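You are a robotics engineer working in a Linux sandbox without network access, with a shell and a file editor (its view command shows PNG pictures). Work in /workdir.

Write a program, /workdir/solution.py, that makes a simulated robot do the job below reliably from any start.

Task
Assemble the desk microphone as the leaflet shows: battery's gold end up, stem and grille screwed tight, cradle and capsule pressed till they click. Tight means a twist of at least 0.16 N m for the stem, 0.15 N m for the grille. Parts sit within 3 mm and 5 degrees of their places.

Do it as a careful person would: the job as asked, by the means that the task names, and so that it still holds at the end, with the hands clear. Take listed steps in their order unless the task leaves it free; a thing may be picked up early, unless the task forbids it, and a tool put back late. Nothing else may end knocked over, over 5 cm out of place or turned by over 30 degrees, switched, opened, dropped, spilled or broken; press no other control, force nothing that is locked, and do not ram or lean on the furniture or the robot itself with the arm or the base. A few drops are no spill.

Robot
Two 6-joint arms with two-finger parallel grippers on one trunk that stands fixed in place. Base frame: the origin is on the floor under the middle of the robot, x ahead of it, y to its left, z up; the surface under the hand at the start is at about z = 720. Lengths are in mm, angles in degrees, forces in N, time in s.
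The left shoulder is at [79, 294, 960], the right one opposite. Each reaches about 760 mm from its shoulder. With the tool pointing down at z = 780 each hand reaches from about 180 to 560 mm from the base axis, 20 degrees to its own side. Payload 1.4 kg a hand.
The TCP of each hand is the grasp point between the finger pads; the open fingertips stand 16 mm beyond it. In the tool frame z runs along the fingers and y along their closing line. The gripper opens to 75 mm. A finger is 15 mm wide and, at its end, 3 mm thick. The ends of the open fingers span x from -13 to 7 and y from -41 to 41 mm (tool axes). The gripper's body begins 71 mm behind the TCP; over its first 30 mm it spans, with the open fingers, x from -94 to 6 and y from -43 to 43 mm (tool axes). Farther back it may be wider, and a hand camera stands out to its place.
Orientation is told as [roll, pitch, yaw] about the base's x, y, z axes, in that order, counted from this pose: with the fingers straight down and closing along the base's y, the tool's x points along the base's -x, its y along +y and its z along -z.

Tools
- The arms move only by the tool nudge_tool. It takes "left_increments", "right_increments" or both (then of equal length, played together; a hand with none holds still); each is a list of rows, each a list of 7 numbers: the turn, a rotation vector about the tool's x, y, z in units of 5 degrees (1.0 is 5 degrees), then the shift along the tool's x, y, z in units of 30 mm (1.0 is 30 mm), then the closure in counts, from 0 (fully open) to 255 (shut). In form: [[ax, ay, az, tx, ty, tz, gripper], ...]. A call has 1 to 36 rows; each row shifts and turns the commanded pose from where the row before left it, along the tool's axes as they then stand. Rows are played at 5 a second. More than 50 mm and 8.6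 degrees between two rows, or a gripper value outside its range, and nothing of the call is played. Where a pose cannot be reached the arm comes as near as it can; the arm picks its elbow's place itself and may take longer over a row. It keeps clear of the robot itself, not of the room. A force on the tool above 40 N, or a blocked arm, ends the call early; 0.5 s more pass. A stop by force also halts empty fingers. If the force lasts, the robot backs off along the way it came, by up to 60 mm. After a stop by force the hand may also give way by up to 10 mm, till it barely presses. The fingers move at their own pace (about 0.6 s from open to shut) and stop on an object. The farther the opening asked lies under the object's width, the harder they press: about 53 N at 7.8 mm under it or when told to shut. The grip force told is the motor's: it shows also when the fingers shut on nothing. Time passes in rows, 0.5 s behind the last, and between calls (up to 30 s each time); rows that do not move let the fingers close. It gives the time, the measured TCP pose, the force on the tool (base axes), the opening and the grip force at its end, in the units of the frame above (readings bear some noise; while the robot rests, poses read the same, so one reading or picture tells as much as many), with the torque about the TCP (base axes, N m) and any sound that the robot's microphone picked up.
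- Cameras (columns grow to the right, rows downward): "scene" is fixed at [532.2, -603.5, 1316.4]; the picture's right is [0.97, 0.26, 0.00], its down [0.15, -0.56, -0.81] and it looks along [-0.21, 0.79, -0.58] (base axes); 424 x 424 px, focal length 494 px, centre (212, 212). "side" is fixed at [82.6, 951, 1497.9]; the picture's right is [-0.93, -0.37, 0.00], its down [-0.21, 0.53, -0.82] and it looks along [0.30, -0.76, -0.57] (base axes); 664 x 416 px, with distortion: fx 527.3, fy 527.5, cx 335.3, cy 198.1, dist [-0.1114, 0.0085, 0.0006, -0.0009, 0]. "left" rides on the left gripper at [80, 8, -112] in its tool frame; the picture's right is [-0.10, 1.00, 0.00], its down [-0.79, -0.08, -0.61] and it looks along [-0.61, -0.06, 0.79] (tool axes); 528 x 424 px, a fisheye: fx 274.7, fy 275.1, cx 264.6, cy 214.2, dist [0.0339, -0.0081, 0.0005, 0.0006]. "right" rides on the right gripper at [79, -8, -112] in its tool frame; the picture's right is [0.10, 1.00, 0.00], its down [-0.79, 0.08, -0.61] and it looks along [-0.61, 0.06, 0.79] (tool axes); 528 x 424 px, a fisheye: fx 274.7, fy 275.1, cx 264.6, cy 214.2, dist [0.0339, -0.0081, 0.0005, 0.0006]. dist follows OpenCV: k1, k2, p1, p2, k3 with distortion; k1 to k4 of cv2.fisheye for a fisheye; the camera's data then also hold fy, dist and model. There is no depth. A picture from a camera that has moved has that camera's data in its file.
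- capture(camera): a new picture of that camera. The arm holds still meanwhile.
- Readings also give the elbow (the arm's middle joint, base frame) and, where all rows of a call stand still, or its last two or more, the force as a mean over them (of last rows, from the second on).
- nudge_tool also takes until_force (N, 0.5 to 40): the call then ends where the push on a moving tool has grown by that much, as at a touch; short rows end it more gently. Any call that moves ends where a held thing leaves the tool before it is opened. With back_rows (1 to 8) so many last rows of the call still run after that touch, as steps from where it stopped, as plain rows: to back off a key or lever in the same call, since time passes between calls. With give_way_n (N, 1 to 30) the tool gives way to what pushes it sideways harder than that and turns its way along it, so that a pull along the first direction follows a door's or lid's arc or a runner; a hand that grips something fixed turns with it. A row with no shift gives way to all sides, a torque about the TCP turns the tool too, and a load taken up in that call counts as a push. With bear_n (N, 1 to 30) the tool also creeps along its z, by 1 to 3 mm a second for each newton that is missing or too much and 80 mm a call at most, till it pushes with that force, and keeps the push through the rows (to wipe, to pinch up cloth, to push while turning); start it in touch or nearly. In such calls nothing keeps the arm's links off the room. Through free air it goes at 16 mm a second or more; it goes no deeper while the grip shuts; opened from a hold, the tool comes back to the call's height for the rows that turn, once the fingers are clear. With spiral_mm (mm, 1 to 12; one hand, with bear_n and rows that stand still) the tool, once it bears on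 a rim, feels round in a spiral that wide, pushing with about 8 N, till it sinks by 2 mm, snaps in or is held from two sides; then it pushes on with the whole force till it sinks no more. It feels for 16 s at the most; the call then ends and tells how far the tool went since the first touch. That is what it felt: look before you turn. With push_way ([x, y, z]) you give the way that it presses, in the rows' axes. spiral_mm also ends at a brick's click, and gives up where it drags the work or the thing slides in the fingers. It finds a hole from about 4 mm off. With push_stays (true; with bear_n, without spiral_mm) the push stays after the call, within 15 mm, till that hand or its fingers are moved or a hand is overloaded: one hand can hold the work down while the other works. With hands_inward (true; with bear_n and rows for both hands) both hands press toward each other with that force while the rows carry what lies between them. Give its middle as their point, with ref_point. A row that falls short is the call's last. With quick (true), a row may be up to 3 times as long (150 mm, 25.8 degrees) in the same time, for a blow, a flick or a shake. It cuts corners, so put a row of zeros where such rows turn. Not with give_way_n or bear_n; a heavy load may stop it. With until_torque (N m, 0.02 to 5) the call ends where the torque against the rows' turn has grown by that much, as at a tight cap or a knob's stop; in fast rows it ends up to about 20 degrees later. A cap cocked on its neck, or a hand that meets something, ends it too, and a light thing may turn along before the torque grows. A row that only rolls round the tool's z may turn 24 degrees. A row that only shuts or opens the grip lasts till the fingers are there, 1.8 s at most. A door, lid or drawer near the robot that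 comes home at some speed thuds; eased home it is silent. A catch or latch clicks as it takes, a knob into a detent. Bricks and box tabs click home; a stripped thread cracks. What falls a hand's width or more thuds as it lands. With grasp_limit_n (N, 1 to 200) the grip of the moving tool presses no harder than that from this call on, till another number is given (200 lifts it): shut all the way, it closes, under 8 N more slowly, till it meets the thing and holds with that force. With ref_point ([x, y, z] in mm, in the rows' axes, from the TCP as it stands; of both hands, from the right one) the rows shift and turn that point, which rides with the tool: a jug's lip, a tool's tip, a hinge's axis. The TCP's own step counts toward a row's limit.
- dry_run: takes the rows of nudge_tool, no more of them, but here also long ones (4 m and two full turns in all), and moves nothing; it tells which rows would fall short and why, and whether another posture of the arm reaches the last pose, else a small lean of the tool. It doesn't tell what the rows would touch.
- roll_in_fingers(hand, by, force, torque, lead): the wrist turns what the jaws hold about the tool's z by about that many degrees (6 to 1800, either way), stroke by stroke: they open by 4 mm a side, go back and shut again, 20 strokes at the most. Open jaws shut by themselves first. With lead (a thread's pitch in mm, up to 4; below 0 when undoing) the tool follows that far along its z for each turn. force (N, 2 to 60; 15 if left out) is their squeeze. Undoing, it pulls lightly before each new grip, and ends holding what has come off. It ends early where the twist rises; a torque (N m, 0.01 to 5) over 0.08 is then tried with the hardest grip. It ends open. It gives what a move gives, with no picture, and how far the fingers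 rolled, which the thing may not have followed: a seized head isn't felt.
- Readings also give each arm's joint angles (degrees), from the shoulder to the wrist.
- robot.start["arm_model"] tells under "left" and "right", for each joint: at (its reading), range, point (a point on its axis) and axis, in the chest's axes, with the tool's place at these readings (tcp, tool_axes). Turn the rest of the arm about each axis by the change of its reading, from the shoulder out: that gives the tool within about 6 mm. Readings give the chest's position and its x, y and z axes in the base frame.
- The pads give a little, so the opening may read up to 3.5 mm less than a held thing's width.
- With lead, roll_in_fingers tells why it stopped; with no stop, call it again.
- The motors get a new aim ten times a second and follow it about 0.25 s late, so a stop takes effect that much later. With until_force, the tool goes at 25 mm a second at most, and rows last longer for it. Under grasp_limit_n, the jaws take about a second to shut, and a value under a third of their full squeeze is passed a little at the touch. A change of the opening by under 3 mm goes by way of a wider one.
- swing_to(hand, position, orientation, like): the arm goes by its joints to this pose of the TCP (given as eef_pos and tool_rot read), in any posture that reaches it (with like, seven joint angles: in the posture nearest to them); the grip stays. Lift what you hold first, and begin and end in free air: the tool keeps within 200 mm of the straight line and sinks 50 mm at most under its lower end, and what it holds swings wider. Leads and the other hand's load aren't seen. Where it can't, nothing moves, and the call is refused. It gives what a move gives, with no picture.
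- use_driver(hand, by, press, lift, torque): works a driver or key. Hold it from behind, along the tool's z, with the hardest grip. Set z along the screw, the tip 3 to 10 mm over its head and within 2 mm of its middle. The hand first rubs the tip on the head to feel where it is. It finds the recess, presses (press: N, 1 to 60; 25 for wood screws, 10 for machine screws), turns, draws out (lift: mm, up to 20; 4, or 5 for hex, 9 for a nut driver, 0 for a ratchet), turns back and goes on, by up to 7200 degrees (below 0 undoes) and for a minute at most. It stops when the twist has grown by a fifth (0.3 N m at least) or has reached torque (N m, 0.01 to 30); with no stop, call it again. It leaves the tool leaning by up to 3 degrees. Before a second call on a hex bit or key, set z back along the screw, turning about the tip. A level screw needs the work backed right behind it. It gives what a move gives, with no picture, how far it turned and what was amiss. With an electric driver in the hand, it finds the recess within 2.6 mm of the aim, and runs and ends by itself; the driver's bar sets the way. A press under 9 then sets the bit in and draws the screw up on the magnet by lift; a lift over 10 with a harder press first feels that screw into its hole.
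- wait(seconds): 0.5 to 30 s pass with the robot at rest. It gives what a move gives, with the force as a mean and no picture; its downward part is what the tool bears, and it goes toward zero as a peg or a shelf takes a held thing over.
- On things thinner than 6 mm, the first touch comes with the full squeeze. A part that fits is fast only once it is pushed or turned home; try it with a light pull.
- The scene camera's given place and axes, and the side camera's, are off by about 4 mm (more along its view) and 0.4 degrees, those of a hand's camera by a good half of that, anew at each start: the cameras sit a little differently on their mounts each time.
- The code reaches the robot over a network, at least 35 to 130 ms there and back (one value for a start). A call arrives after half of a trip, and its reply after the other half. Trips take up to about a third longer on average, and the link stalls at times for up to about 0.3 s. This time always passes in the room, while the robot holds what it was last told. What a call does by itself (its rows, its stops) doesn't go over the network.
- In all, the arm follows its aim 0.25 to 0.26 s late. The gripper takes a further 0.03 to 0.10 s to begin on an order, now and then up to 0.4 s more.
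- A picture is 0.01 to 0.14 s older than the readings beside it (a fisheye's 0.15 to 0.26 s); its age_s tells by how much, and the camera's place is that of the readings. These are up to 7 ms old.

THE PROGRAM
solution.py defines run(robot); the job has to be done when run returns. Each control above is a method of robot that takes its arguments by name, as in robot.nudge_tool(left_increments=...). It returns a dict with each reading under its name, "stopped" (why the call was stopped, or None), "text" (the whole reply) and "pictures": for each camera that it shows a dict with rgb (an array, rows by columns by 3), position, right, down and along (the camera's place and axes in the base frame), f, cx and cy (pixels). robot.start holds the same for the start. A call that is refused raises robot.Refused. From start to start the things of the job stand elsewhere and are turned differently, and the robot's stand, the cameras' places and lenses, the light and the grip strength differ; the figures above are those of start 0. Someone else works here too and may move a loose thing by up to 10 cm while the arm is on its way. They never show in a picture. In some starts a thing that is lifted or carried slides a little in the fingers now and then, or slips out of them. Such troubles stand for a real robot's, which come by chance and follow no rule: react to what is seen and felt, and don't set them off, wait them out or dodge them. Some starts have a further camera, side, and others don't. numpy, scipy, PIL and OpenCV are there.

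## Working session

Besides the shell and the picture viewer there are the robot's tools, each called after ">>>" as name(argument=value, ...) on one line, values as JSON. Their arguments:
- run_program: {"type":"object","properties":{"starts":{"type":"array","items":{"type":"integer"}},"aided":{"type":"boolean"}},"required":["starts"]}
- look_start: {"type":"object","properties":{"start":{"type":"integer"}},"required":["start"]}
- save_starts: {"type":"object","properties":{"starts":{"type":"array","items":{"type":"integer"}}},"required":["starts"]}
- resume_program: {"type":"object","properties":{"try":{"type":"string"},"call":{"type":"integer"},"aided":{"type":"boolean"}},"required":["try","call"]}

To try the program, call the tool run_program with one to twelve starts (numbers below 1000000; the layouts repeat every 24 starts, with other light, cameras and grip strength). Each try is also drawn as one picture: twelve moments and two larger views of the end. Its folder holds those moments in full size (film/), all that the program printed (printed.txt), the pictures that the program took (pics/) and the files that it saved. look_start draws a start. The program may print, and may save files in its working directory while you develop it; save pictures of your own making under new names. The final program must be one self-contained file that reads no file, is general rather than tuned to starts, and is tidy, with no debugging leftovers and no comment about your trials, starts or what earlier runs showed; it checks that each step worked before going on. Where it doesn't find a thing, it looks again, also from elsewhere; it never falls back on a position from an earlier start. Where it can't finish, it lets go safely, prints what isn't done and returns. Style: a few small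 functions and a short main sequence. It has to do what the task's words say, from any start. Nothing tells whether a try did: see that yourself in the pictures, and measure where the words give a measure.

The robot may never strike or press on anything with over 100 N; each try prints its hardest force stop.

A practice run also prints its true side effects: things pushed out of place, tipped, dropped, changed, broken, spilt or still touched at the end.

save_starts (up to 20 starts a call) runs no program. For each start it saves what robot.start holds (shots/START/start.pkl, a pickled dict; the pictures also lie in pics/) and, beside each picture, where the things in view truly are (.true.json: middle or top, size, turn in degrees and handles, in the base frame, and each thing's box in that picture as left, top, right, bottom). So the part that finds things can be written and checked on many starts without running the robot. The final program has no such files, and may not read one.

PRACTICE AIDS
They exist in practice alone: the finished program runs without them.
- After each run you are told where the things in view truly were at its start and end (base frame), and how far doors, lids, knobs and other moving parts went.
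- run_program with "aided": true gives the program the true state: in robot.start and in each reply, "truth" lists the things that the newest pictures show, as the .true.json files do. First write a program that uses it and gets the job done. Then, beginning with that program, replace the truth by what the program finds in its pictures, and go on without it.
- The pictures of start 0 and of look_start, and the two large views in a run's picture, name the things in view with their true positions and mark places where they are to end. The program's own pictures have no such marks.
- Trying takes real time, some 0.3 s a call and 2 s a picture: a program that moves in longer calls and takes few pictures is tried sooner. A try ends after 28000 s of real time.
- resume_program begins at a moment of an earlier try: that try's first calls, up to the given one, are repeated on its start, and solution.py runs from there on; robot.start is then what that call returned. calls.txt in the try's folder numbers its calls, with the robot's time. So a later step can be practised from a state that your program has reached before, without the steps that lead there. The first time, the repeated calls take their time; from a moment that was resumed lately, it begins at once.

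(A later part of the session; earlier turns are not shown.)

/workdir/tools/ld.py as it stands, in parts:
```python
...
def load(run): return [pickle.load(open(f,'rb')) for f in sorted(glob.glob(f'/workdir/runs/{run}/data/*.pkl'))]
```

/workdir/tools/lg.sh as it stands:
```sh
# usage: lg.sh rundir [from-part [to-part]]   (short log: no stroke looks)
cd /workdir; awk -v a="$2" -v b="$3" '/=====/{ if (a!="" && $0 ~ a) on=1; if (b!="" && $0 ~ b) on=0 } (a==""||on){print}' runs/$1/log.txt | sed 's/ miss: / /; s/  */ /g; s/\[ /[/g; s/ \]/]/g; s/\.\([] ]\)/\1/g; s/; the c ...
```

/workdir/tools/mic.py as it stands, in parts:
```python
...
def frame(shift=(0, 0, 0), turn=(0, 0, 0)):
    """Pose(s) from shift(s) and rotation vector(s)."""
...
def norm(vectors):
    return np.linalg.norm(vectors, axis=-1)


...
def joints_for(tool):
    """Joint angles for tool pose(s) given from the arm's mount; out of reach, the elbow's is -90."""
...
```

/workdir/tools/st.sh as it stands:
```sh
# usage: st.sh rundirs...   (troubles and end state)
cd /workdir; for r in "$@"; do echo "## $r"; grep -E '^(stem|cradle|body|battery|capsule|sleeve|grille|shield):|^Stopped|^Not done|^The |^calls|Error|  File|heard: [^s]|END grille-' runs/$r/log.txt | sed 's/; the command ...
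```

```bash
cd /workdir; sh tools/st.sh runs/039_start48 2>/dev/null | head -1; sh tools/st.sh 039_start48 039_start51 041_start49 041_start50 041_start52 041_start53 041_start54 041_start55; W=170 sh tools/lg.sh 041_start53 cradle grille
```

```text
## runs/039_start48
## 039_start48
shield: the right arm has no clear way
The microphone is assembled.
END grille-body 211 stem-foot 118
calls 603 looks 99 real 1446
ste [-0.2 -0.4] z18 t0;cra [-0.2 -0.4] z54 t0;bod [-0.2 0.6] z71 t0;bat [-0.2 0.6] z105 t0;cap [-0.2 0.6] z136 t0;sle [-0.2 0.6] z142 t0;gri [-0.2 0.6] z133 t0;shi [-0.3 -0.1] z4 t0;
## 039_start51
grille: row 1 steps farther than a row can; nothing moved
The microphone is assembled.
END grille-body 201 stem-foot 134
calls 556 looks 91 real 1343
ste [0.6 -0.4] z18 t0;cra [0.6 -0.4] z54 t0;bod [-0.4 -0.4] z71 t0;bat [-0.4 -0.4] z105 t0;cap [-0.4 -0.4] z136 t0;sle [0.6 -0.4] z142 t0;gri [-0.4 -0.4] z133 t0;shi [0.1 -0.7] z4 t0;
## 041_start49
stem: the left arm has fallen short
stem: the left arm can't reach that far
stem: the left arm has fallen short
 3 stem: the fingers don't get round the stem
 2 stem: row 1 steps farther than a row can; nothing moved
Stopped: the stem can't be fitted
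The left hand stays where it is: row 1 steps farther than a row can; nothing moved
Not done: stem, cradle, body, battery, capsule, sleeve, grille, shield
END grille-body 131 stem-foot 202
calls 236 looks 33 real 322 cpu 45
ste [-0.4 0.2] z22 t0;cra [-238.4 52.2] z0 t0;bod [-136.4 -58.8] z0 t0;bat [-94.4 -146.8] z0 t0;cap [11.6 -111.8] z0 t0;sle [179.6 -121.8] z0 t0;gri [80.6 -160.8] z0 t0;shi [-82.1 159.6] z4 t0;
## 041_start50
stem: the fingers don't get round the stem
stem: the left arm has no clear way
stem: it doesn't go in
battery: it doesn't go in
Stopped: stopped in row 1 (left hand): the arm was blocked
Not done: battery, capsule, sleeve, grille, shield
END grille-body 76 stem-foot 48
calls 405 looks 56 real 607 cpu 71
ste [0.1 0.4] z18 t0;cra [0.1 0.4] z54 t0;bod [-0.9 0.4] z71 t0;bat [-89.9 173.4] z0 t0;cap [-38.9 100.4] z0 t0;sle [98.1 -118.6] z0 t0;gri [21.1 -212.6] z0 t0;shi [95.2 157.4] z4 t0;
## 041_start52
stem: stopped in row 16 (left hand): the held thing left the tool
 2 body: it doesn't go in
battery: the fingers don't get round the battery
shield: the left arm can't reach that far
Stopped: the left arm can't reach that far
Not done: shield
END grille-body 217 stem-foot 196
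calls 715 looks 98 real 1150 cpu 77
ste [0.6 -0.2] z18 t0;cra [0.6 -0.2] z54 t0;bod [0.6 -0.2] z71 t0;bat [1.6 -0.2] z105 t0;cap [0.6 -0.2] z136 t0;sle [0.6 -0.2] z142 t0;gri [0.6 -0.2] z133 t0;shi [66.8 228.1] z-1 t90;
## 041_start53
body: stopped in row 2 (right hand): the arm was blocked
The microphone is assembled.
END grille-body 135 stem-foot 112
calls 693 looks 96 real 1207 cpu 80
ste [-0.7 -0.7] z18 t0;cra [-0.7 -0.7] z54 t0;bod [-0.7 0.3] z71 t0;bat [-0.7 -0.7] z105 t0;cap [-0.7 0.3] z136 t0;sle [-0.7 0.3] z142 t0;gri [-0.7 0.3] z133 t0;shi [0.1 -0.4] z4 t0;
## 041_start54
 2 cradle: the foot isn't where it was
cradle: the left arm can't reach that far
cradle: this grip doesn't suit its place
sleeve: the left arm has no clear way
sleeve: it doesn't go in
Stopped: the left arm has fallen short
 [618] heard: pop
The left hand stays where it is: the left arm has fallen short
Not done: sleeve, grille, shield
END grille-body 47 stem-foot 152
calls 619 looks 87 real 951 cpu 91
ste [-0.5 -0.8] z18 t0;cra [-0.5 -0.8] z54 t0;bod [0.5 -0.8] z71 t0;bat [0.5 -0.8] z105 t0;cap [0.5 -0.8] z138 t0;sle [-133.5 116.2] z66 t12;gri [-54.5 -195.8] z0 t0;shi [-36.4 131.2] z4 t0;
## 041_start55
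 [489] heard: pop
shield: the left arm can't reach that far
Stopped: the left arm can't reach that far
Not done: shield
END grille-body 78 stem-foot 207
calls 725 looks 101 real 1166 cpu 91
ste [0.1 0.] z18 t0;cra [0.1 0.] z54 t0;bod [-0.9 0.] z71 t0;bat [0.1 0.] z105 t0;cap [0.1 0.] z136 t0;sle [0.1 1.] z142 t0;gri [-0.9 0.] z133 t0;shi [28.1 161.] z4 t0;
162 ===== cradle t=322 foot [313 4 0 -112 0]
162 plan 0.75 left p-25 h-45 z32 w53
170 look25 l settle 0.7/0.0 crad 0.66/0.56 true [217 137 0 171 0] est [211 138.2 0]
175 look26 l crad 0.68/0.55 true [217 137 0 171 0] est [210.9 138 0]
179 reached l p-25 h-45 [0.2 -0.3 -0.6] [-0.1 0.1 0.1] push 3.1
180 held w52.4
184 look27 l crad 0.52/0.34 true [216 138 14 168 2] est [210.6 139.6 22.7]
188 look28 l crad 0.69/0.68 true [-0.7 -5.7] z86 tilt2 yaw82 | est [-0.4 -4.7] z88.0 tilt1
191 look29 l crad 0.71/0.72 true [-0.7 0.3] z77 tilt2 yaw82 | est [-0.1 2] z79.3 tilt1
196 look30 l settle 0.5/0.1 crad 0.71/0.74 true [0.3 0.3] z72 tilt2 yaw82 | est [0.7 0.7] z74.5 tilt0
 [202] heard: snap
204 lower p-25 h-132 70.9/1 66.0/1 62.0/0 57.8/1 55.9/2 54.9/2 54.3/5 54.1/8 off [0.5 -0.4]
211 look31 l settle 1.2/0.2 crad 0.68/0.88 true [0.3 -0.7] z54 tilt0 yaw81 | est [0.4 -0.1] z54.1 tilt0
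211 ===== body t=0 foot [313 4 0 -112 0]
211 plan 0.97 right p0 h5 z50 w42
219 look32 r body 0.41/0.29! true [462 -228 0 -68 0] est [457.7 -229.8 0]
 [220] the right forearm leant on something, up to 8 N
 [221] the right forearm leant on something, up to 19 N / stopped in row 2 (right hand): the arm was blocked
body: stopped in row 2 (right hand): the arm was blocked
224 plan 0.87 right p12 h5 z50 w42
229 look33 r body 0.63/0.63 true [462 -228 0 -68 0] est [459.2 -227.4 0]
229 search body known present 1.05 share 0.93 best 0.00 [462 -228 0 -68 0]
234 look34 r body 0.64/0.69 true [462 -228 0 -68 0] est [460 -227.2 0]
238 reached r p12 h5 [-0.3 0.4 0.1] [0 -0 0.4] push 0.3
239 held w40.7
243 look35 r settle 0.4/0.1 body 0.58/0.61 true [459 -228 21 -68 1] est [458 -227.9 21.4]
248 look36 r body 0.72/0.66 true [0.3 0.3] z119 tilt1 yaw11 | est [1.4 0.9] z119.2 tilt2
251 look37 r body 0.70/0.63 miss:stem true [-0.7 -1.7] z111 tilt1 yaw10 | est [-0.7 -0.9] z110.2 tilt1
257 look38 r body 0.74/0.65 miss:stem,shie true [1.3 -0.7] z102 tilt2 yaw10 | est [1.8 0.1] z102.2 tilt1
269 lower p14 h83 98.0/-2 93.8/1 91.6/-0 85.9/-0 81.8/-1 78.8/-1 73.8/-1 70.8/0 70.3/2 69.9/2 69.8/4 69.4/9 off [1 -0]
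275 look39 r settle 0.4/0.1 body 0.77/0.74 miss:stem true [1.3 -0.7] z71 tilt0 yaw9 | est [0.9 0.2] z70.2 tilt1
275 ===== battery t=0 foot [313 4 0 -112 0]
275 plan 0.97 left p0 h-110 z52 w14
283 look40 l settle 0.6/0.2 batt 0.64/0.61 miss:hand,slee true [273 -134 0 119 0] est [269.2 -134.5 0]
288 look41 l settle 2.9/0.5 batt 0.66/0.70 miss:slee true [273 -134 0 119 0] est [269.2 -134.4 0]
292 reached l p0 h-110 [-1.9 -0.3 -0.2] [-0.1 -0.1 0.1] push -1.0
293 held w12.9
297 look42 l settle 0.7/0.1 batt 0.72/0.94 miss:hand,slee true [273 -135 27 119 1] est [267.2 -136 23.5]
302 look43 l batt 0.75/0.76 true [0.3 -0.7] z170 tilt1 yaw-89 | est [1.3 1.2] z169.2 tilt1
308 look44 l batt 0.71/0.68 true [0.3 -0.7] z157 tilt1 yaw-88 | est [1.4 1.3] z155.8 tilt1
312 look45 l batt 0.69/0.60 true [1.3 -0.7] z147 tilt1 yaw-88 | est [2.2 1] z146.9 tilt0
321 lower p0 h43 144.1/0 141.7/1 137.0/2 130.5/1 128.9/0 125.6/2 119.6/0 115.6/1 111.4/1 off [-0.5 -0.5]
326 look46 l settle 1.1/0.1 batt 0.60/0.60 true [1.3 -0.7] z105 tilt0 yaw-89 | est [1.3 0.4] z106.9 tilt0
326 ===== capsule t=0 foot [313 4 0 -112 0]
326 plan 0.65 left p-35 h30 z26 w26
331 look47 l caps 0.66/0.61 true [206 210 0 -26 0] est [200.9 212.3 0]
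336 look48 l caps 0.63/0.56 true [206 210 0 -26 0] est [200.8 212.4 0]
340 reached l p-35 h30 [-0.6 0.2 -0.5] [0.1 0.3 -0.1] push 3.0
341 held w24.9
345 look49 l caps 0.77/0.57 true [207 210 25 -26 0] est [201.3 211.7 25.2]
350 look50 l caps 0.76/0.79 miss:crad true [0.3 -2.7] z183 tilt1 yaw157 | est [0.3 -2.3] z180.3 tilt4
355 look51 l caps 0.72/0.89 miss:body,crad true [2.3 0.3] z174 tilt3 yaw158 | est [2.1 1] z172.6 tilt1
360 look52 l caps 0.73/0.80 miss:crad true [1.3 -0.7] z162 tilt4 yaw157 | est [2 0.6] z160.1 tilt2
 [368] heard: snap
369 lower p-37 h-147 155.3/1 151.5/0 146.8/0 143.7/0 138.0/-0 134.3/-1 133.8/1 132.6/3 132.1/6 off [-0.5 -0.7]
375 look53 l settle 0.7/0.2 caps 0.70/0.62 true [1.3 -0.7] z136 tilt0 yaw158 | est [1.2 0.1] z136.0 tilt0
375 ===== sleeve t=0 foot [313 4 0 -112 0]
375 plan 0.97 left p0 h-160 z25 w35
380 look54 l slee 0.72/0.21! miss:stem true [327 -157 0 -22 0] est [323.6 -155.3 0]
385 look55 l slee 0.60/0.14! miss:stem true [327 -157 0 -22 0] est [323.6 -155.4 0]
387 look56 l slee 0.48/0.17! miss:stem true [327 -157 0 -22 0] est [323.6 -155.4 0]
391 reached l p0 h-160 [0.1 -1 0.1] [0.3 -0.1 -0.1] push 0.5
392 held w34.1
396 look57 l slee 0.80/0.96 miss:stem true [328 -159 27 -21 1] est [324 -155.2 24.1]
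401 look58 l slee 0.82/0.88 true [-1.7 -3.7] z203 tilt1 yaw-176 | est [-1.3 -2.8] z203.8 tilt1
407 look59 l settle 0.4/0.0 slee 0.82/0.92 miss:caps true [1.3 -0.7] z187 tilt0 yaw-174 | est [1.9 0.6] z187.2 tilt0
411 look60 l slee 0.81/0.68 true [1.3 -0.7] z180 tilt0 yaw-174 | est [1.3 0.4] z180.3 tilt0
423 lower p-0 h48 177.4/-2 174.3/0 168.9/2 164.4/0 160.9/2 156.1/2 150.8/2 146.1/1 141.9/-0 141.4/2 141.3/6 139.4/8 off [-1.5 -0.9]
429 look61 l slee 0.81/0.88 true [0.3 -1.7] z142 tilt0 yaw-174 | est [1.2 -0.2] z142.1 tilt0
```

```bash
cd /workdir; ls runs/041_start53 | head -20 | tr '\n' ' '; head -c 2500 runs/041_start53/calls.txt; echo; cat runs/041_start53/printed.txt | tail -20
```

```text
calls.txt film film.png log.txt o001.jpg o002.jpg o003.jpg o004.jpg o005.jpg o006.jpg o007.jpg o008.jpg o009.jpg o010.jpg o011.jpg o012.jpg o013.jpg o014.jpg o015.jpg o016.jpg 1 7.8 s dry_run
2 11.8 s nudge_tool
3 11.8 s dry_run
4 14.4 s nudge_tool
5 15.5 s wait
6 15.6 s capture
7 17.8 s dry_run
8 23.0 s nudge_tool
9 23.3 s dry_run
10 31.1 s nudge_tool
11 32.0 s nudge_tool
12 33.1 s wait
13 33.2 s capture
14 35.7 s dry_run
15 43.5 s nudge_tool
16 44.6 s nudge_tool
17 44.7 s dry_run
18 52.5 s nudge_tool
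19 53.7 s nudge_tool
20 54.8 s wait
21 54.8 s capture
22 58.9 s nudge_tool
23 59.5 s dry_run
24 67.3 s nudge_tool
25 68.9 s nudge_tool
26 69.9 s wait
27 70.0 s capture
28 73.3 s nudge_tool
29 74.0 s nudge_tool
30 74.8 s nudge_tool
31 75.9 s wait
32 76.0 s capture
33 77.1 s nudge_tool
34 77.9 s nudge_tool
35 78.7 s nudge_tool
36 79.4 s nudge_tool
37 80.6 s nudge_tool
38 81.4 s nudge_tool
39 82.3 s nudge_tool
40 83.4 s wait
41 83.5 s capture
42 84.0 s dry_run
43 91.8 s nudge_tool
44 96.7 s nudge_tool
45 97.8 s wait
46 97.9 s capture
47 100.5 s nudge_tool
48 101.3 s nudge_tool
49 102.5 s nudge_tool
50 103.5 s wait
51 103.6 s capture
52 104.8 s nudge_tool
53 105.5 s nudge_tool
54 106.3 s nudge_tool
55 107.4 s wait
56 107.5 s capture
57 108.4 s nudge_tool
58 109.2 s nudge_tool
59 110.0 s nudge_tool
60 110.8 s nudge_tool
61 111.5 s nudge_tool
62 112.3 s nudge_tool
63 113.5 s nudge_tool
64 114.3 s nudge_tool
65 115.7 s nudge_tool
66 116.7 s wait
67 116.8 s capture
68 117.7 s dry_run
69 124.3 s nudge_tool
70 125.3 s nudge_tool
71 125.4 s dry_run
72 133.2 s nudge_tool
73 137.8 s nudge_tool
74 138.8 s wait
75 138.9 s capture
76 141.4 s nudge_tool
77 142.1 s nudge_tool
78 143.1 s nudge_tool
79 144.2 s wait
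80 144.2 s capture
81 145.2 s nudge_tool
82 145.9 s nudge_tool
83 146.7 s nudge_tool
84 147.5 s nudge_tool
85 148.9 s nudge_tool
86 159.2 s nudge_tool
87 160.4 s nudge_tool
88 161.2 s nudge_tool
89 162.2 s nudge_tool
90 167.6 s nudge_tool
91 168.6 s wait
92 168.7 s capture
93 170.4 s nudge_tool
94 178.8 s nudge_tool
95 179.6 s nudge_tool
96 180.4 s nudge_tool
97 181.6 s nudge_tool
98 186.8 s nudge_tool
99 187.8 s wait
100 187.9 s capture
101 189.5 s nudge_tool
102 196.3 s nudge_tool
103 197.1 s nudge_tool
104 197.9 s nudge_tool
105 198.8 s nudge_tool
106 204.0 s nudge_tool
107 205.1 s wait
108 205.1 s capture
109 206.8 s nudge_tool
110 214.3 s nudge_tool
111 215.1 s nudge_tool
112 215.9 s nudge_tool
113 216.8 s nudge_tool
114 222.2 s nudge_tool
115 223.3 s wait
116 223.5 s capture
117 225.0 s nudge_tool
118 233.4 s nudge_tool
119 234.1 s nudge_tool
120 235.4 s nudge_tool
121 240.6 s nudge_tool
122 241.7 s wait
123 241.7 s capture
124 243.4
```

```bash
cd /workdir; W=200 sh tools/lg.sh 041_start53 stem cradle | grep -v ' look' ; W=200 sh tools/lg.sh 041_start53 grille | cut -c1-200
```

```text
 0 ===== stem t=0 foot [313 4 0 -112 0]
 13 search holder known present 1.10 share 1.00 best 1.10 [348.7 139.1] [350 141 4 -90 0]
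 13 search stem present 0.00 share 1.00 best 1.44 [277 246.7] [279 244 0 115 0]
 21 search body present 0.00 share 1.00 best 1.27 [464.8 -225.1] [462 -228 0 -68 0]
 21 plan 0.97 left p0 h65 z29 w26
 36 reached l p-0 h65 [0.3 1.4 0.5] [-0.3 0.3 0.1] push 0.8
 37 held w24.9
 61 lower p-0 h-51 31.7/0 27.8/-1 25.3/2 25.0/4 24.5/7 off [-0.5 0.2]
 69 screw right p0 165..-5 angle 2600
 75 search holder known present 1.05 share 1.00 best 0.62 [368.8 -96.4] [350 141 4 -90 0]
 84 reached r p-0 h165 [0.1 -1 -0.5] [0.4 0.2 -0.1] push -0.1
 90 stroke 169 T[-21 -9 9] F[0.7 0.5 9.4] foot [313 4 0 -112 0] 
 98 stroke 170 T[-14 -9 8] F[3 0.7 7.4] foot [313 4 0 -112 0] 
106 stroke 169 T[-35 6 7] F[4.2 2.5 7.4] foot [313 4 0 -112 0] 
114 stroke 169 T[-22 -10 10] F[1.1 1.3 8.5] foot [313 4 0 -112 0] 
121 stroke 169 T[-14 -10 8] F[2.2 2 8.1] foot [313 4 0 -112 0] 
129 stroke 169 T[-50 2 7] F[3.9 4 7.4] foot [313 4 0 -112 0] 
137 stroke 169 T[-8 -14 4] F[0.9 -0.7 8.1] foot [313 4 0 -112 0] 
145 stroke 170 T[-16 -14 1] F[1.2 1 7.7] foot [313 4 0 -112 0] 
 [149] stopped in row 12 (right hand): the torque grew by the amount asked
151 stroke 71 STOP T[-5 10 -7] F[0.1 0 0.6] foot [313 4 0 -112 0] 
 [155] stopped in row 13 (right hand): the torque grew by the amount asked
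157 stroke slow 15 STOP T[31 -27 5] F[-0.2 0.5 -0.5] foot [313 4 0 -112 0] 
429 ===== grille t=0 foot [313 4 0 -112 0]
429 plan 0.72 left p-25 h-10 z35 w44
434 look62 l gril 0.61/0.83 true [192 -81 0 -68 0] est [188.5 -79.7 0]
439 look63 l gril 0.62/0.68 true [192 -81 0 -68 0] est [188.5 -79.6 0]
443 reached l p-25 h-10 [-1.1 -0.6 2.1] [0.3 -0 -0.1] push 1.2
444 held w42.5
448 look64 l settle 1.1/0.0 gril 0.77/0.80 true [193 -83 28 -68 0] est [188.5 -83.2 31.3]
453 look65 l settle 1.6/0.3 gril 0.74/0.55 true [0.3 -0.7] z198 tilt0 yaw144 | est [3.3 1.7] z197.7 tilt5
458 look66 l gril 0.70/0.64 true [-1.7 -1.7] z185 tilt5 yaw144 | est [-0 0.2] z187.2 tilt2
462 look67 l gril 0.72/0.63 true [0.3 -0.7] z180 tilt3 yaw145 | est [1.6 0.9] z181.1 tilt1
476 lower p-23 h-157 175.8/1 171.1/0 167.9/1 164.4/1 159.9/0 153.5/-0 149.2/1 145.5/0 141.7/1 138.9/1 134.8/2 134.3/3 134.2/5 133.5/6 off [0.3 1.4]
482 look68 l settle 0.5/0.1 gril 0.69/0.86 true [0.3 0.3] z136 tilt0 yaw144 | est [1.3 0.1] z137.5 tilt0
482 screw left p0 55..-115 angle 1809
488 look69 l gril 0.63/0.64 true [0.3 0.3] z136 tilt0 yaw144 | est [1.1 0.2] z137.1 tilt0
493 look70 l gril 0.66/0.64 true [0.3 0.3] z136 tilt0 yaw144 | est [1.1 0.2] z136.7 tilt0
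497 reached l p-1 h55 [0.5 0.9 -0.1] [-0.2 0.2 0.1] push -0.1
502 stroke 169 T[10 31 6] F[3.6 -6.6 8.1] foot [313 3 0 -112 0] body [2 0]
504 look71 l settle 0.5/0.1 gril 0.68/0.75 true [0.3 0.3] z136 tilt0 yaw-25 | est [1.2 0.2] z136.1 tilt0
509 stroke 169 T[7 26 5] F[0.2 -1.3 7.5] foot [313 3 0 -112 0] body [-12 0]
511 look72 l settle 1.2/0.2 gril 0.72/0.79 true [0.3 1.3] z136 tilt0 yaw165 | est [1.2 0.5] z135.4 tilt0
516 stroke 169 T[12 23 11] F[2.7 -7 6.9] foot [313 3 0 -112 0] body [-18 0]
518 look73 l gril 0.72/0.78 true [0.3 0.3] z135 tilt0 yaw-4 | est [1.2 0.5] z134.7 tilt0
523 stroke 169 T[19 22 7] F[2.1 -6.8 7.1] foot [313 3 0 -112 0] body [-24 0]
525 look74 l gril 0.71/0.77 true [0.3 0.3] z135 tilt0 yaw-174 | est [1.3 0.5] z134.6 tilt0
530 stroke 169 T[1 20 6] F[0.4 -0.6 7] foot [314 4 0 -112 0] body [-30 0]
532 look75 l settle 1.3/0.2 gril 0.70/0.71 true [-0.7 -0.7] z134 tilt0 yaw16 | est [1.4 0.5] z134.1 tilt0
537 stroke 170 T[10 30 7] F[2.8 -6.2 7.5] foot [314 4 0 -112 0] body [-35 0]
539 look76 l settle 0.8/0.1 gril 0.69/0.75 true [-0.7 -0.7] z134 tilt0 yaw-152 | est [1.4 0.6] z133.7 tilt1
544 stroke 169 T[4 13 12] F[0.7 -3 6.4] foot [314 4 0 -112 0] body [-117 0]
546 look77 l settle 0.5/0.1 gril 0.69/0.72 true [-0.7 -0.7] z134 tilt0 yaw38 | est [1.5 0.5] z133.1 tilt1
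551 stroke 169 T[-1 23 12] F[0.2 -2.2 7.4] foot [314 4 0 -112 0] body [80 0]
553 look78 l gril 0.69/0.73 true [-0.7 -0.7] z133 tilt0 yaw-128 | est [1.5 0.4] z133.0 tilt1
558 stroke 168 T[7 22 11] F[2.2 -3.9 7.2] foot [314 4 0 -112 0] body [-88 0]
560 look79 l settle 1.1/0.3 gril 0.69/0.73 true [-0.7 -0.7] z133 tilt0 yaw63 | est [1.4 0.5] z132.8 tilt1
565 stroke 170 T[3 24 11] F[-1.6 1.7 6.1] foot [314 4 0 -112 0] body [103 0]
567 look80 l settle 1.5/0.1 gril 0.68/0.71 true [-0.7 -0.7] z133 tilt0 yaw-105 | est [1.4 0.4] z133.1 tilt1
572 stroke 168 T[-1 20 0] F[-5.2 5.6 5.1] foot [314 4 0 -112 0] body [-65 0]
574 look81 l settle 1.2/0.2 gril 0.72/0.74 true [0.3 -0.7] z133 tilt0 yaw87 | est [1.4 0.3] z133.4 tilt1
584 look82 r settle 1.1/0.1 gril 0.72/0.60 miss:hold,crad true [0.3 -0.7] z133 tilt0 yaw87 | est [1.4 0.2] z133.9 tilt1
589 look83 r gril 0.73/0.55 miss:crad true [0.3 -0.7] z133 tilt0 yaw87 | est [1.4 0.2] z134.0 tilt1
593 reached r p72 h90 [1 0.8 0.4] [0.1 -0 -0.1] push 3.9
594 screw left p30 -80..-100 angle 600
599 look84 l settle 0.5/0.1 gril 0.75/0.82 true [-0.7 -0.7] z133 tilt0 yaw86 | est [-0.6 -0.4] z134.2 tilt1
604 look85 l gril 0.74/0.88 true [-0.7 -0.7] z133 tilt0 yaw86 | est [-0.7 -0.4] z134.2 tilt1
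608 reached l p30 h-80 [0.9 0.1 0.3] [0.2 -0.2 -0.1] push -0.8
613 stroke slow 18 T[15 5 25] F[-2.2 3.4 6.7] foot [314 4 0 -112 0] body [-66 1]
615 look86 l gril 0.63/0.71 true [-0.7 -1.7] z133 tilt1 yaw69 | est [-0.4 -0.5] z134.2 tilt1
620 stroke slow 13 T[22 3 84] F[-2.4 1.4 7.4] foot [314 4 0 -112 0] body [-78 0]
622 look87 l settle 0.7/0.3 gril 0.63/0.71 true [0.3 -0.7] z133 tilt0 yaw57 | est [-0.2 -0.7] z134.1 tilt1
 [624] stopped in row 3 (left hand): the torque grew by the amount asked
626 stroke slow 0 STOP T[3 -9 -2] F[-0.2 -0.2 0.3] foot [314 4 0 -112 0] body [-78 0]
628 look88 l settle 0.8/0.1 gril 0.66/0.75 true [-0.7 -0.7] z133 tilt0 yaw57 | est [-0.1 -0.7] z134.0 tilt1
638 look89 r gril 0.69/0.35 true [-0.7 0.3] z133 tilt0 yaw57 | est [1.7 -1.3] z133.5 tilt2
638 ===== shield t=0 foot [314 4 0 -112 0]
638 plan 0.97 left p0 h-91 z158 w8
645 look90 l shie 0.51/0.46 miss:hand true [350 141 4 -90 0] est [346.5 142.9 3.6]
650 look91 l shie 0.50/0.45 true [350 141 4 -90 0] est [346.6 142.9 3.6]
654 reached l p0 h-90 [1.2 -0.6 0.2] [0.2 0.1 -0.2] push -0.4
655 held w6.0
659 look92 l shie 0.56/0.61 true [350 141 28 -91 0] est [346.2 144.1 28.3]
663 look93 l shie 0.52/0.55 true [1.1 1.6] z45 tilt1 yaw-112 | est [2.4 1.4] z48.2 tilt0
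669 look94 l shie 0.48/0.55 true [-1.9 -0.4] z29 tilt0 yaw-113 | est [-0.8 0.1] z31.9 tilt0
673 look95 l shie 0.50/0.56 true [-1.9 -0.4] z22 tilt0 yaw-113 | est [-0.6 0.2] z25.2 tilt0
683 lower p1 h-112 21.0/1 16.5/-1 12.4/1 8.2/0 7.1/2 6.7/6 6.2/11 5.9/12 5.1/16 4.7/19 off [1.2 -1.8]
690 look96 l shie 0.62/0.67 true [0.1 -0.4] z4 tilt0 yaw-112 | est [0.2 -0.9] z2.1 tilt1
The microphone is assembled.
END stem true [-0.7 -0.7] z18 tilt0 yaw0 | est [0.1 -0.1] z18.4 tilt0
END cradle true [-0.7 -0.7] z54 tilt0 yaw39 | est [0.2 -0.3] z54.8 tilt0
END body true [-0.7 0.3] z71 tilt0 yaw-78 | est [0.6 0.9] z70.0 tilt0
END battery true [-0.7 -0.7] z105 tilt0 yaw-176 | est [0.8 0.9] z106.3 tilt1
END capsule true [-0.7 0.3] z136 tilt0 yaw70 | est [0.6 0.4] z135.6 tilt1
END sleeve true [-0.7 0.3] z142 tilt0 yaw99 | est [0.6 0.1] z141.3 tilt1
END grille true [-0.7 0.3] z133 tilt0 yaw57 | est [1 0.5] z134.0 tilt1
END shield true [0.1 -0.4] z4 tilt0 yaw-112 | est [0.2 -0.9] z2.1 tilt1
END grille-body 135 stem-foot 112
calls 693 looks 96 real 1207 cpu 80
```

```bash
cd /workdir; cat solution.py; ls runs/042_start54; ls -t tools | head -5
```

```text
import sys; sys.path.insert(0,'/workdir/tools')
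from h import *
def run(robot):
    w=World(robot); L,R=w.arms; rng=np.random.default_rng(1);D=[];cmd=[L.kin.read]
    def note(kind,r): D.append((kind,cmd[0],L.kin.read,r['left_joint angles'],r['left_force'],r['left_torque'],r['t'],r['stopped'],r['text'] if extra(r) else ''))
    def go(poses,kind):
        P=np.array([cmd[0],*poses]);r=robot.nudge_tool(**L.rows(inv(P[:-1])@P[1:]));w.take(r);cmd[0]=P[-1];note(kind,r)
        r=robot.wait(seconds=.5);w.take(r);note('wait',r)
    R.travel(R.rest)
    for p in(stance((330,100,940),0,0),stance((500,60,930),-40,25),stance((300,330,860),30,0),stance((560,0,980),-30,50)):
        way=inv(cmd[0])@p;n=int(max(norm(way[:3,3])/20,norm(turn_of(way))/4))+2
        go(between(cmd[0],p,np.sin(np.arange(1,n+1)*np.pi/2/n)**2),'long')
        for k in range(22):
            s=(1.5,4,8)[k%3]
            go([frame(rng.normal(0,s,3))@p@frame(turn=rng.normal(0,s/6,3))],'small')
        for k in range(8): go([raised(p,-3*k)],'down')
        for k in range(8): go([raised(p,-21+3*k)],'up')
    pickle.dump((D,L.kin.mount),open('D.pkl','wb'))
D.pkl
calls.txt
film
film.png
pics
printed.txt
solution.py
__pycache__
dv.py
mic.py
h.py
st.sh
```

```bash
cd /workdir; cat > tools/t20.py <<'E'
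from h import *
for run in('042_start54','042_start58'):
    D,mount=pickle.load(open('runs/%s/D.pkl'%run,'rb'))
    J=lambda p:joints_for(frame(-mount)@p)
    rows=[]
    for i in range(0,len(D),2):
        k,c,m0=D[i][:3];m1=D[i+1][2]
        rows.append((k,c,m0,m1,D[i][4],D[i+1][4]))
    for kind in('long','small','down','up'):
        R=[r for r in rows if r[0]==kind]
        e0=np.array([(r[2]-r[1])[:3,3] for r in R]);e1=np.array([(r[3]-r[1])[:3,3] for r in R])
        print(run,kind,'err at end mean',e0.mean(0),'sd',e0.std(0),'after wait',e1.mean(0),e1.std(0),'settle',np.percentile(norm(e1-e0),[50,90,100]))
    for p in range(4):
        R=rows[39*p:39*p+39]
        print(' down/up dz',np.array([(r[3]-r[1])[2,3] for r in R[23:]]),'\n   dx',np.array([(r[3]-r[1])[0,3] for r in R[23:]]),'\n   dy',np.array([(r[3]-r[1])[1,3] for r in R[23:]]),'\n   Fz',np.array([r[4][2] for r in R[23:]]))
E
tools/py tools/t20.py
```

```text
042_start54 long err at end mean [-0.2  0.5  1.6] sd [0.7 0.7 0.9] after wait [-0.2  0.5  1.7] [0.7 0.7 0.9] settle [0.1 0.3 0.3]
042_start54 small err at end mean [-0.3  0.2 -0.3] sd [0.9 0.9 2.3] after wait [-0.3  0.1 -0.3] [0.8 0.8 2.3] settle [0.2 0.8 1.7]
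042_start54 down err at end mean [-0.  -0.   2.6] sd [0.9 0.6 1.5] after wait [-0.1  0.   2.5] [0.8 0.6 1.5] settle [0.2 0.5 1.4]
042_start54 up err at end mean [-0.8 -0.1 -0.8] sd [0.5 0.4 1.9] after wait [-0.7 -0.  -0.8] [0.5 0.3 1.8] settle [0.1 0.5 2.2]
 down/up dz [-0.4  0.8  0.8  1.8  2.2  2.   2.6  2.1  2.1  0.3  0.  -1.2 -1.6 -2.  -2.  -1.3] 
   dx [-0.1  0.4  0.   0.6 -0.1 -0.3  0.8  0.1  0.1 -0.4 -0.6 -0.8 -0.5 -0.7 -0.3 -0.3] 
   dy [0.2 0.  0.3 0.  0.3 0.  0.  0.3 0.3 0.3 0.2 0.6 0.1 0.4 0.4 0. ] 
   Fz [-1.4  1.4  1.5  0.5  0.4  2.9  0.6 -1.4  0.2 -0.7 -0.6 -2.  -1.3 -0.9 -0.9 -0.8]
 down/up dz [ 1.8  4.2  2.3  2.9  3.6  4.2  5.2  3.6  3.5  1.2 -0.9 -0.4 -1.7 -1.6 -3.3 -2.2] 
   dx [-0.4  0.1 -0.4 -0.2 -0.5 -0.1  0.1 -0.1 -0.1 -0.6 -1.4 -0.7 -0.6 -0.6 -1.4 -0.8] 
   dy [-1.  -1.2 -0.7 -0.8 -0.9 -0.6 -0.7 -0.7 -0.7 -0.3  0.1 -0.6 -0.4 -0.4  0.1 -0.4] 
   Fz [-3.7  0.9  1.5  0.7 -0.1  1.1  1.5  2.1  1.  -0.7 -1.3 -1.3 -0.7 -0.1 -1.  -1.2]
 down/up dz [ 1.   2.1  1.9  1.4  1.8  1.1  1.   1.6  1.6 -0.9 -1.9 -1.6 -1.5 -1.5 -1.3 -1.8] 
   dx [ 0.3  1.1  1.4  0.9  1.1  0.5  0.5  0.9  0.9 -0.7 -1.1 -1.8 -1.2 -0.9 -0.8 -1.5] 
   dy [ 0.6  1.   1.   0.7  0.4  0.7  0.6  0.7  0.7  0.5  0.  -0.2  0.  -0.2  0.   0. ] 
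   Fz [-0.2  1.   0.9  1.1  0.7  0.9  1.3  1.   1.  -1.9 -0.7 -1.6 -1.5 -1.3 -0.2 -2.4]
 down/up dz [ 0.1  3.4  3.7  4.3  4.8  3.9  4.5  5.   4.8  1.1 -0.2 -0.4 -1.6 -3.  -2.2 -3.8] 
   dx [-2.3 -0.8 -0.8 -1.2 -1.2 -1.  -1.  -1.3 -1.3 -1.  -0.9 -0.7 -0.8 -0.8 -0.2 -0.7] 
   dy [ 0.6 -0.1  0.1 -0.2  0.2 -0.1 -0.1  0.1  0.1  0.  -0.1 -0.2 -0.2 -0.3  0.   0.1] 
   Fz [-0.6  0.5  2.4  0.5  1.7  2.7  2.1  2.   0.7 -1.4 -3.2 -1.1  0.1 -0.9 -3.7 -1.1]
042_start58 long err at end mean [-0.1 -0.1  1.5] sd [1.1 1.8 1.6] after wait [-0.   0.   1.6] [1.1 1.8 1.6] settle [0.2 0.2 0.2]
042_start58 small err at end mean [-0.   0.6 -0.8] sd [1.1 1.2 2.6] after wait [-0.   0.6 -0.8] [1.1 1.2 2.7] settle [0.3 0.9 1.6]
042_start58 down err at end mean [-0.3 -0.1  2.4] sd [0.8 0.7 1. ] after wait [-0.3 -0.1  2.4] [0.8 0.6 1.1] settle [0.1 0.5 1.6]
042_start58 up err at end mean [-0.4 -0.2  0.1] sd [0.7 0.5 1.7] after wait [-0.4 -0.3  0.1] [0.7 0.3 1.7] settle [0.1 0.8 1.8]
 down/up dz [ 1.2  2.   2.9  3.1  3.1  3.7  3.2  2.9  2.8  0.1 -0.9 -0.7 -1.6 -1.9 -2.4 -2.1] 
   dx [ 0.   0.1  0.4 -0.2  0.1  0.4  0.9  0.7  0.7 -0.3  0.1  0.7  0.4  0.7  0.5  0.2] 
   dy [ 1.1  0.7 -0.2 -0.2 -0.4 -0.7 -0.6 -0.8 -0.8 -0.7 -0.6 -0.7 -0.6 -0.7 -0.4 -0.3] 
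   Fz [-1.2  2.3  1.4  1.2  0.8  0.3  0.3  1.2  0.1  0.1 -0.4  0.2  0.1 -1.1 -2.7 -0.9]
 down/up dz [ 0.5  2.9  0.5  3.4  0.4  2.4  3.3  3.7  3.5  0.5  2.3  0.4  0.6  0.5  0.7 -0.5] 
   dx [-2.  -0.8 -0.8 -0.2 -2.  -0.9 -0.8 -0.2 -0.3 -1.2  0.2 -1.  -0.6 -0.7 -0.7 -1. ] 
   dy [-1.3 -1.  -1.  -1.1 -0.5  0.1 -0.2 -0.4 -0.4  0.3 -0.5 -0.2  0.3  0.1 -0.1 -0.3] 
   Fz [-1.5  0.3 -2.   0.9  2.   0.6  3.4  0.   0.7 -0.1 -0.7 -1.1 -0.5 -2.4 -2.9 -0.2]
 down/up dz [ 0.   2.1  2.1  2.4  1.6  1.8  2.1  2.5  2.5 -0.2 -1.7 -1.5 -1.9 -1.6 -1.2 -0.7] 
   dx [ 1.1  0.6  0.4  0.1 -0.5 -0.1  0.6  0.1  0.1 -1.1 -1.2 -1.  -1.3 -0.4 -0.3 -0.5] 
   dy [ 0.5  0.3  0.2  0.4  0.1  0.3  0.1  0.   0.  -0.1 -0.1  0.  -0.8 -0.5 -0.5 -0.3] 
   Fz [ 0.1  1.3  1.1  0.8  0.2  1.5  0.1  1.3  1.2 -2.1  0.3 -1.1 -0.6  0.6 -1.8 -2. ]
 down/up dz [ 1.2  2.2  2.6  2.4  3.6  4.3  3.4  4.1  4.   1.4  1.5 -0.9 -0.7 -1.   2.3  2.3] 
   dx [-1.2 -0.8 -0.9 -1.6 -1.  -1.3 -0.7 -0.6 -0.6 -0.8 -0.7 -1.  -0.9 -0.8  0.6  0.8] 
   dy [ 1.1  0.7  0.3  0.7 -0.1 -0.1 -0.1 -0.2 -0.2  0.3  0.   0.2 -0.5 -0.3 -0.8 -0.8] 
   Fz [ 0.2  1.4  1.8  0.9  0.6  0.7  1.7  1.4  0.4 -4.  -2.9 -1.6 -2.   0.  -1.8 -0.6]
```

```bash
cd /workdir; W=210 sh tools/lg.sh 041_start52 body capsule; W=210 sh tools/lg.sh 041_start52 shield; W=210 sh tools/lg.sh 041_start55 shield
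```

```text
211 ===== body t=0 foot [351 -29 0 -28 0]
211 plan 0.97 right p0 h20 z50 w42
218 look31 r body 0.56/0.59 true [305 -222 0 81 0] est [309.7 -216.2 0]
223 look32 r body 0.57/0.61 true [305 -222 0 81 0] est [309.7 -216.1 0]
227 reached r p-0 h20 [1 0.2 0.4] [0.1 0.3 -0.2] push 1.2
228 held w41.4
232 look33 r settle 0.8/0.1 body 0.25/0.10! true [303 -222 4 81 0] est [310.5 -215.7 24.9]
237 look34 r settle 0.6/0.0 body 0.39/0.25! true [-4.4 -0.2] z103 tilt1 yaw58 | est [1.7 -1.4] z123.7 tilt1
246 creep short [-0.2 -0.8 -5] q [38.1 40.4 -18 -20.8 0.7 -51.4] 117.7/-3 115.4/1 114.7/-0 114.6/1 114.5/2 114.7/5 114.2/5 114.2/6 114.0/8 F [-1.7 -0.9 7.6]
248 look35 r body 0.39/0.29! true [-7.4 2.8] z95 tilt1 yaw58 | est [-1 1.4] z114.9 tilt0
249 creep short [0.9 -1.3 -13.5] q [38.2 40.6 -18.1 -20.6 0.6 -51.4] 114.5/9 F [-0.5 -1.2 9.1]
251 look36 r body 0.60/0.50 true [-7.4 2.8] z95 tilt1 yaw58 | est [-8.7 3.1] z99.5 tilt1
251 lower p-0 h-11 off [-8.4 2.6]
body: it doesn't go in
258 look37 r body 0.57/0.50 true [-2.4 -10.2] z94 tilt3 yaw-148 | est [-0.8 -11.2] z98.8 tilt3
260 look38 r body 0.57/0.53 true [-2.4 -10.2] z94 tilt3 yaw-148 | est [-0.7 -11.2] z98.5 tilt3
262 look39 r body 0.57/0.48 true [-2.4 -10.2] z94 tilt3 yaw-148 | est [-0.6 -11.2] z98.4 tilt3
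266 lower p-0 h144 98.4/3 97.7/6 97.5/5 97.2/8 off [-0.8 -3.3]
body: it doesn't go in
272 look40 r body 0.61/0.65 true [-2.4 6.8] z115 tilt1 yaw-156 | est [-2.9 7.2] z115.9 tilt1
276 look41 r body 0.62/0.62 miss:hand true [-2.4 1.8] z110 tilt0 yaw-157 | est [-1.9 2.1] z111.0 tilt0
281 look42 r settle 0.6/0.2 body 0.62/0.59 true [-1.4 -0.2] z99 tilt0 yaw-157 | est [-1 -0.3] z100.4 tilt0
294 lower p0 h134 97.3/-1 93.6/-1 90.3/-1 85.7/-2 79.4/-3 78.3/-1 73.8/-2 72.7/-0 72.6/2 72.3/3 71.9/5 71.7/5 71.7/11 off [0.7 -0.1]
300 look43 r settle 0.5/0.2 body 0.71/0.68 true [-0.4 -0.2] z71 tilt0 yaw-157 | est [0.1 -0.2] z72.1 tilt1
300 ===== battery t=0 foot [351 -29 0 -28 0]
300 plan 0.94 left p12 h-45 z52 w14
308 look44 l batt 0.69/0.78 true [456 -8 0 108 0] est [453.8 4.4 0]
313 look45 l batt 0.71/0.84 true [456 -8 0 108 0] est [454.2 4.2 0]
318 creep short [2.4 -1.5 3.2] q [-38.2 58.5 -25.8 -47.1 -2.8 -5.8] 61.4/1 57.9/0 52.9/0 53.4/-1 48.6/-1 F [2.5 -1.4 -0.7]
battery: the fingers don't get round the battery
321 plan 0.91 right p12 h-45 z52 w14
328 look46 r batt 0.68/0.78 true [456 -8 0 108 0] est [454.3 4.2 0]
333 look47 r batt 0.66/0.81 true [456 -8 0 108 0] est [454.3 4.1 0]
338 reached r p12 h-45 [1.9 1.4 1.1] [-0.3 0.1 -0.4] push -2.2
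339 held w12.8
343 look48 r settle 1.2/0.2 batt 0.69/0.86 miss:stem true [457 -7 25 108 0] est [455.6 5 24.4]
347 look49 r batt 0.68/0.79 true [-0.4 -4.2] z170 tilt1 yaw-174 | est [0.4 -3] z170.3 tilt1
352 look50 r batt 0.65/0.73 true [-1.4 -0.2] z155 tilt0 yaw-174 | est [-0.7 0.9] z155.6 tilt0
356 look51 r settle 0.9/0.1 batt 0.62/0.69 true [-1.4 -0.2] z149 tilt0 yaw-174 | est [-1.2 0.5] z149.3 tilt0
366 lower p12 h34 148.3/2 142.6/0 140.1/1 135.3/-0 130.9/-0 127.5/0 124.7/0 119.8/2 116.4/2 112.4/1 off [0.6 -0.4]
371 look52 r batt 0.61/0.57 true [-0.4 -0.2] z105 tilt0 yaw-174 | est [-0.4 -0] z105.6 tilt0
671 ===== shield t=0 foot [351 -29 0 -28 0]
671 plan 0.95 left p12 h-89 z158 w8
679 look93 l shie 0.63/0.59 true [450 91 4 -90 0] est [443.6 102.8 4.1]
683 look94 l settle 0.7/0.2 shie 0.68/0.58 true [450 91 4 -90 0] est [443.5 102.8 4.1]
687 reached l p12 h-89 [0.6 -0.5 -0.2] [0.5 0.1 -0.2] push -1.4
688 held w6.3
692 look95 l settle 2.4/0.2 shie 0.37/0.36 true [448 65 18 -90 19] est [443.6 101.1 29.4]
696 look96 l shie 0.56/0.34 true [348 -83 33 -28 19] est [359.1 -79.2 43.3]
shield: the left arm can't reach that far
Stopped: the left arm can't reach that far
702 look97 l shie 0.56/0.50 true [450 81 23 -90 5] est [443.7 97.6 31.5]
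706 creep short [-0.2 0.6 -19] q [-33.7 45.8 -31.7 -15.2 0.9 -53.7] 22.4/3 21.9/6 20.6/6 20.1/12 F [0 -1.7 12.1]
712 look98 l settle 1.3/0.2 shie 0.45/0.26! true [396 158 -1 -170 90] est [443.9 103.2 4]
Not done: shield
END stem true [0.6 -0.2] z18 tilt0 yaw168 | est [0 -0.1] z18.5 tilt0
END cradle true [0.6 -0.2] z54 tilt0 yaw-28 | est [0.1 0.2] z54.8 tilt0
END body true [0.6 -0.2] z71 tilt0 yaw-68 | est [0.3 -0.1] z70.6 tilt0
END battery true [1.6 -0.2] z105 tilt0 yaw-85 | est [0.3 0] z103.9 tilt0
END capsule true [0.6 -0.2] z136 tilt0 yaw6 | est [-0.1 -0] z136.8 tilt0
END sleeve true [0.6 -0.2] z142 tilt0 yaw20 | est [0.2 0.3] z141.8 tilt0
END grille true [0.6 -0.2] z133 tilt0 yaw149 | est [0.4 0] z134.3 tilt0
END shield true [66.8 228.1] z-1 tilt90 yaw-170 | est [115.5 164.9] z4.0 tilt0
END grille-body 217 stem-foot 196
calls 715 looks 98 real 1150 cpu 77
683 ===== shield t=0 foot [377 -58 0 75 0]
683 plan 0.79 left p32 h-90 z157 w8
688 look96 l shie 0.65/0.59 true [450 91 4 -90 0] est [466.7 93.1 4.1]
693 look97 l settle 1.0/0.4 shie 0.66/0.57 true [450 91 4 -90 0] est [466.6 93.1 4.1]
697 reached l p32 h-90 [-0.9 1.4 -0.2] [-0.3 -0.1 -0.1] push 0.6
698 held w6.1
702 look98 l shie 0.62/0.48 true [449 91 28 -90 1] est [464.1 95.1 28.4]
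706 look99 l settle 0.5/0.1 shie 0.49/0.37 miss:hand,stem true [2.1 -2] z47 tilt1 yaw-105 | est [0.4 -9.2] z47.9 tilt7
shield: the left arm can't reach that far
Stopped: the left arm can't reach that far
711 look100 l settle 0.5/0.1 shie 0.62/0.61 true [451 98 29 -91 7] est [467.8 111.5 31.6]
722 look101 l settle 0.9/0.1 shie 0.68/0.64 true [450 91 4 -90 0] est [466.5 93.9 4]
Not done: shield
END stem true [0.1 0] z18 tilt0 yaw-78 | est [-0.1 0.1] z17.6 tilt0
END cradle true [0.1 0] z54 tilt0 yaw17 | est [-0.1 0.2] z54.7 tilt0
END body true [-0.9 0] z71 tilt0 yaw35 | est [-0.3 0.5] z72.4 tilt1
END battery true [0.1 0] z105 tilt0 yaw-88 | est [0.1 0.6] z104.9 tilt1
END capsule true [0.1 0] z136 tilt0 yaw-85 | est [0.1 0.7] z138.6 tilt1
END sleeve true [0.1 1] z142 tilt0 yaw101 | est [0.5 0.1] z143.5 tilt1
END grille true [-0.9 0] z133 tilt0 yaw113 | est [-0.3 0.7] z134.3 tilt0
END shield true [28.1 161] z4 tilt0 yaw-90 | est [27.5 162.2] z4.0 tilt0
END grille-body 78 stem-foot 207
calls 725 looks 101 real 1166 cpu 91
```

```bash
cd /workdir; W=230 sh tools/lg.sh 041_start54 cradle body | head -32; W=230 sh tools/lg.sh 041_start54 sleeve | head -30; ls -la runs/041_start54/state_body.pkl; du -sh runs; df -h . | tail -1
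```

```text
215 ===== cradle t=349 foot [503 61 0 90 0]
215 plan 0.90 left p12 h-70 z33 w53
221 look33 l crad 0.69/0.72 true [386 157 0 156 0] est [416 151.6 0]
226 look34 l crad 0.67/0.67 true [386 157 0 156 0] est [415.9 151.8 0]
230 reached l p12 h-70 [1.1 -0.3 0.6] [0.2 0.3 0] push 1.0
231 held w52.8
235 look35 l crad 0.61/0.55 true [387 156 24 156 0] est [416.4 152.2 24.5]
239 look36 l settle 3.6/0.8 crad 0.65/0.66 miss:hold,body,gril,slee,caps,batt,stem,shie true [6.5 -7] z95 tilt2 yaw-161 | est [-1.2 -10.6] z87.2 tilt1
239 search foot known present 0.70 share 0.58 best 1.60 [510.2 56] [503 61 0 90 0]
239 search holder known present 0.53 share 0.56 best 1.37 [506.3 179.1] [500 191 4 -90 0]
239 search body known present 0.57 share 0.43 best 1.25 [535.2 -80.5] [534 -93 0 0 0]
239 search grille known present 0.70 share 0.94 best 1.22 [430.5 -117.4] [424 -132 0 59 0]
239 search sleeve known present 0.78 share 1.00 best 1.49 [561.2 181] [556 192 0 73 0]
239 search capsule known present 0.36 share 1.00 best 1.63 [451.5 -46.2] [444 -50 0 177 0]
cradle: the foot isn't where it was
245 look37 r - miss:body,batt,shie true [196 398 214 -134 12] est [223 399.8 231]
245 search holder known present 0.96 share 1.00 best 0.79 [619 493] [500 191 4 -90 0]
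245 search battery known present 0.46 share 0.93 best 1.33 [566 248.1] [566 268 0 -93 0]
251 look38 l crad 0.61/0.47 miss:hold,body,slee,shie true [232 30 176 -143 9] est [256.8 21.5 184.6]
258 look39 r crad 0.20/0.12! miss:slee true [207 401 216 -135 10] est [233 404.3 230.8]
258 search holder known present 1.02 share 0.71 best 0.80 [628.6 -65.9] [500 191 4 -90 0]
258 search sleeve known present 0.95 share 0.84 best 0.00 [556 192 0 73 0]
262 look40 r - miss:body,shie true [207 401 216 -135 10] est [233.1 404.1 230.9]
262 search holder known present 1.03 share 1.00 best 0.78 [645.5 385.9] [500 191 4 -90 0]
262 search body known present 0.61 share 0.85 best 1.22 [536.4 -88.4] [534 -93 0 0 0]
262 search grille present 0.00 share 1.00 best 1.28 [427.2 -134.2] [424 -132 0 59 0]
268 look41 l crad 0.66/0.64 miss:hold,body,gril,slee,caps,stem,shie true [-19.5 0] z94 tilt0 yaw-135 | est [0.8 0.2] z93.1 tilt1
268 search foot known present 1.08 share 0.52 best 1.46 [530.6 56] [503 61 0 90 0]
268 search holder known present 0.76 share 1.00 best 1.38 [527.7 188.5] [500 191 4 -90 0]
268 search body known present 1.00 share 0.85 best 1.37 [557.5 -99.3] [534 -93 0 0 0]
268 search grille known present 0.73 share 0.80 best 1.36 [449.3 -138.4] [424 -132 0 59 0]
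268 search sleeve known present 0.78 share 0.83 best 1.50 [583.9 185.2] [556 192 0 73 0]
563 ===== sleeve t=0 foot [503 61 0 90 0]
563 plan 0.40 left p-35 h90 z30 w35
569 look82 l settle 0.6/0.2 slee 0.79/1.00 true [556 192 0 73 0] est [582.5 188.1 0]
574 look83 l settle 0.7/0.2 slee 0.77/1.00 miss:stem true [556 192 0 73 0] est [582.5 188.1 0]
578 reached l p-35 h90 [-2.1 1.2 -0.1] [-0 0 0.1] push 0.3
579 held w33.8
583 look84 l settle 1.3/0.0 slee 0.77/1.00 miss:stem true [557 191 26 73 0] est [583.3 188.2 26.1]
sleeve: the left arm has no clear way
589 look85 l settle 0.4/0.1 slee 0.76/0.92 miss:crad true [5.5 5] z199 tilt1 yaw-157 | est [2.9 6] z199.9 tilt3
593 look86 l slee 0.81/0.97 miss:crad true [3.5 2] z187 tilt4 yaw-157 | est [1.3 2.8] z188.8 tilt0
597 look87 l slee 0.78/0.92 true [1.5 1] z180 tilt4 yaw-157 | est [-1.2 -0.1] z182.6 tilt0
614 lower p-40 h-140 181.8/2 175.2/1 170.6/-1 170.3/2 170.0/2 169.7/2 169.2/3 168.8/4 167.1/5 166.8/7 166.5/8 165.7/8 165.5/12 164.9/12 164.6/14 163.6/15 162.8/16 off [0.8 -0.1]
sleeve: it doesn't go in
Stopped: the left arm has fallen short
 [618] heard: pop
The left hand stays where it is: the left arm has fallen short
Not done: sleeve, grille, shield
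END stem true [-0.5 -0.8] z18 tilt0 yaw-122 | est [-0.6 0.2] z18.3 tilt0
END cradle true [-0.5 -0.8] z54 tilt0 yaw-84 | est [-0.3 0.1] z54.5 tilt0
END body true [0.5 -0.8] z71 tilt0 yaw12 | est [-0.2 0.4] z71.2 tilt0
END battery true [0.5 -0.8] z105 tilt0 yaw-88 | est [-0.1 0.7] z105.0 tilt0
END capsule true [0.5 -0.8] z138 tilt0 yaw-144 | est [-0.3 0.5] z136.7 tilt1
END sleeve true [-133.5 116.2] z66 tilt12 yaw-45 | est [-144.9 117.1] z73.1 tilt30
END grille true [-54.5 -195.8] z0 tilt0 yaw59 | est [-67.4 -193.6] z0.0 tilt0
END shield true [-36.4 131.2] z4 tilt0 yaw-90 | est [-50.2 131.2] z3.5 tilt1
END grille-body 47 stem-foot 152
calls 619 looks 87 real 951 cpu 91
-rw-r--r-- 1 agent agent 1164912 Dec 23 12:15 runs/041_start54/state_body.pkl
1.2G	runs
/dev/vda        252G  2.8G   79G   4% /
```

```bash
cd /workdir; sed -n 232,242p runs/041_start54/calls.txt; cat > solution.py <<'E'
import numpy as np
def run(robot):
    def p(r): print('%.2f'%r['t'],r['left_eef_pos'],r['left_tool_rot'],r['left_joint angles'],r['left_force'])
    p(robot.start); print(robot.start['text'][:300])
    for k in range(14): p(robot.wait(seconds=.5))
E
```

```text
232 373.2 s nudge_tool
233 374.3 s nudge_tool
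234 375.4 s wait
235 375.5 s capture
236 376.0 s dry_run
237 381.4 s nudge_tool
238 382.6 s wait
239 382.7 s capture
240 385.8 s dry_run
241 392.4 s nudge_tool
242 392.6 s dry_run
```

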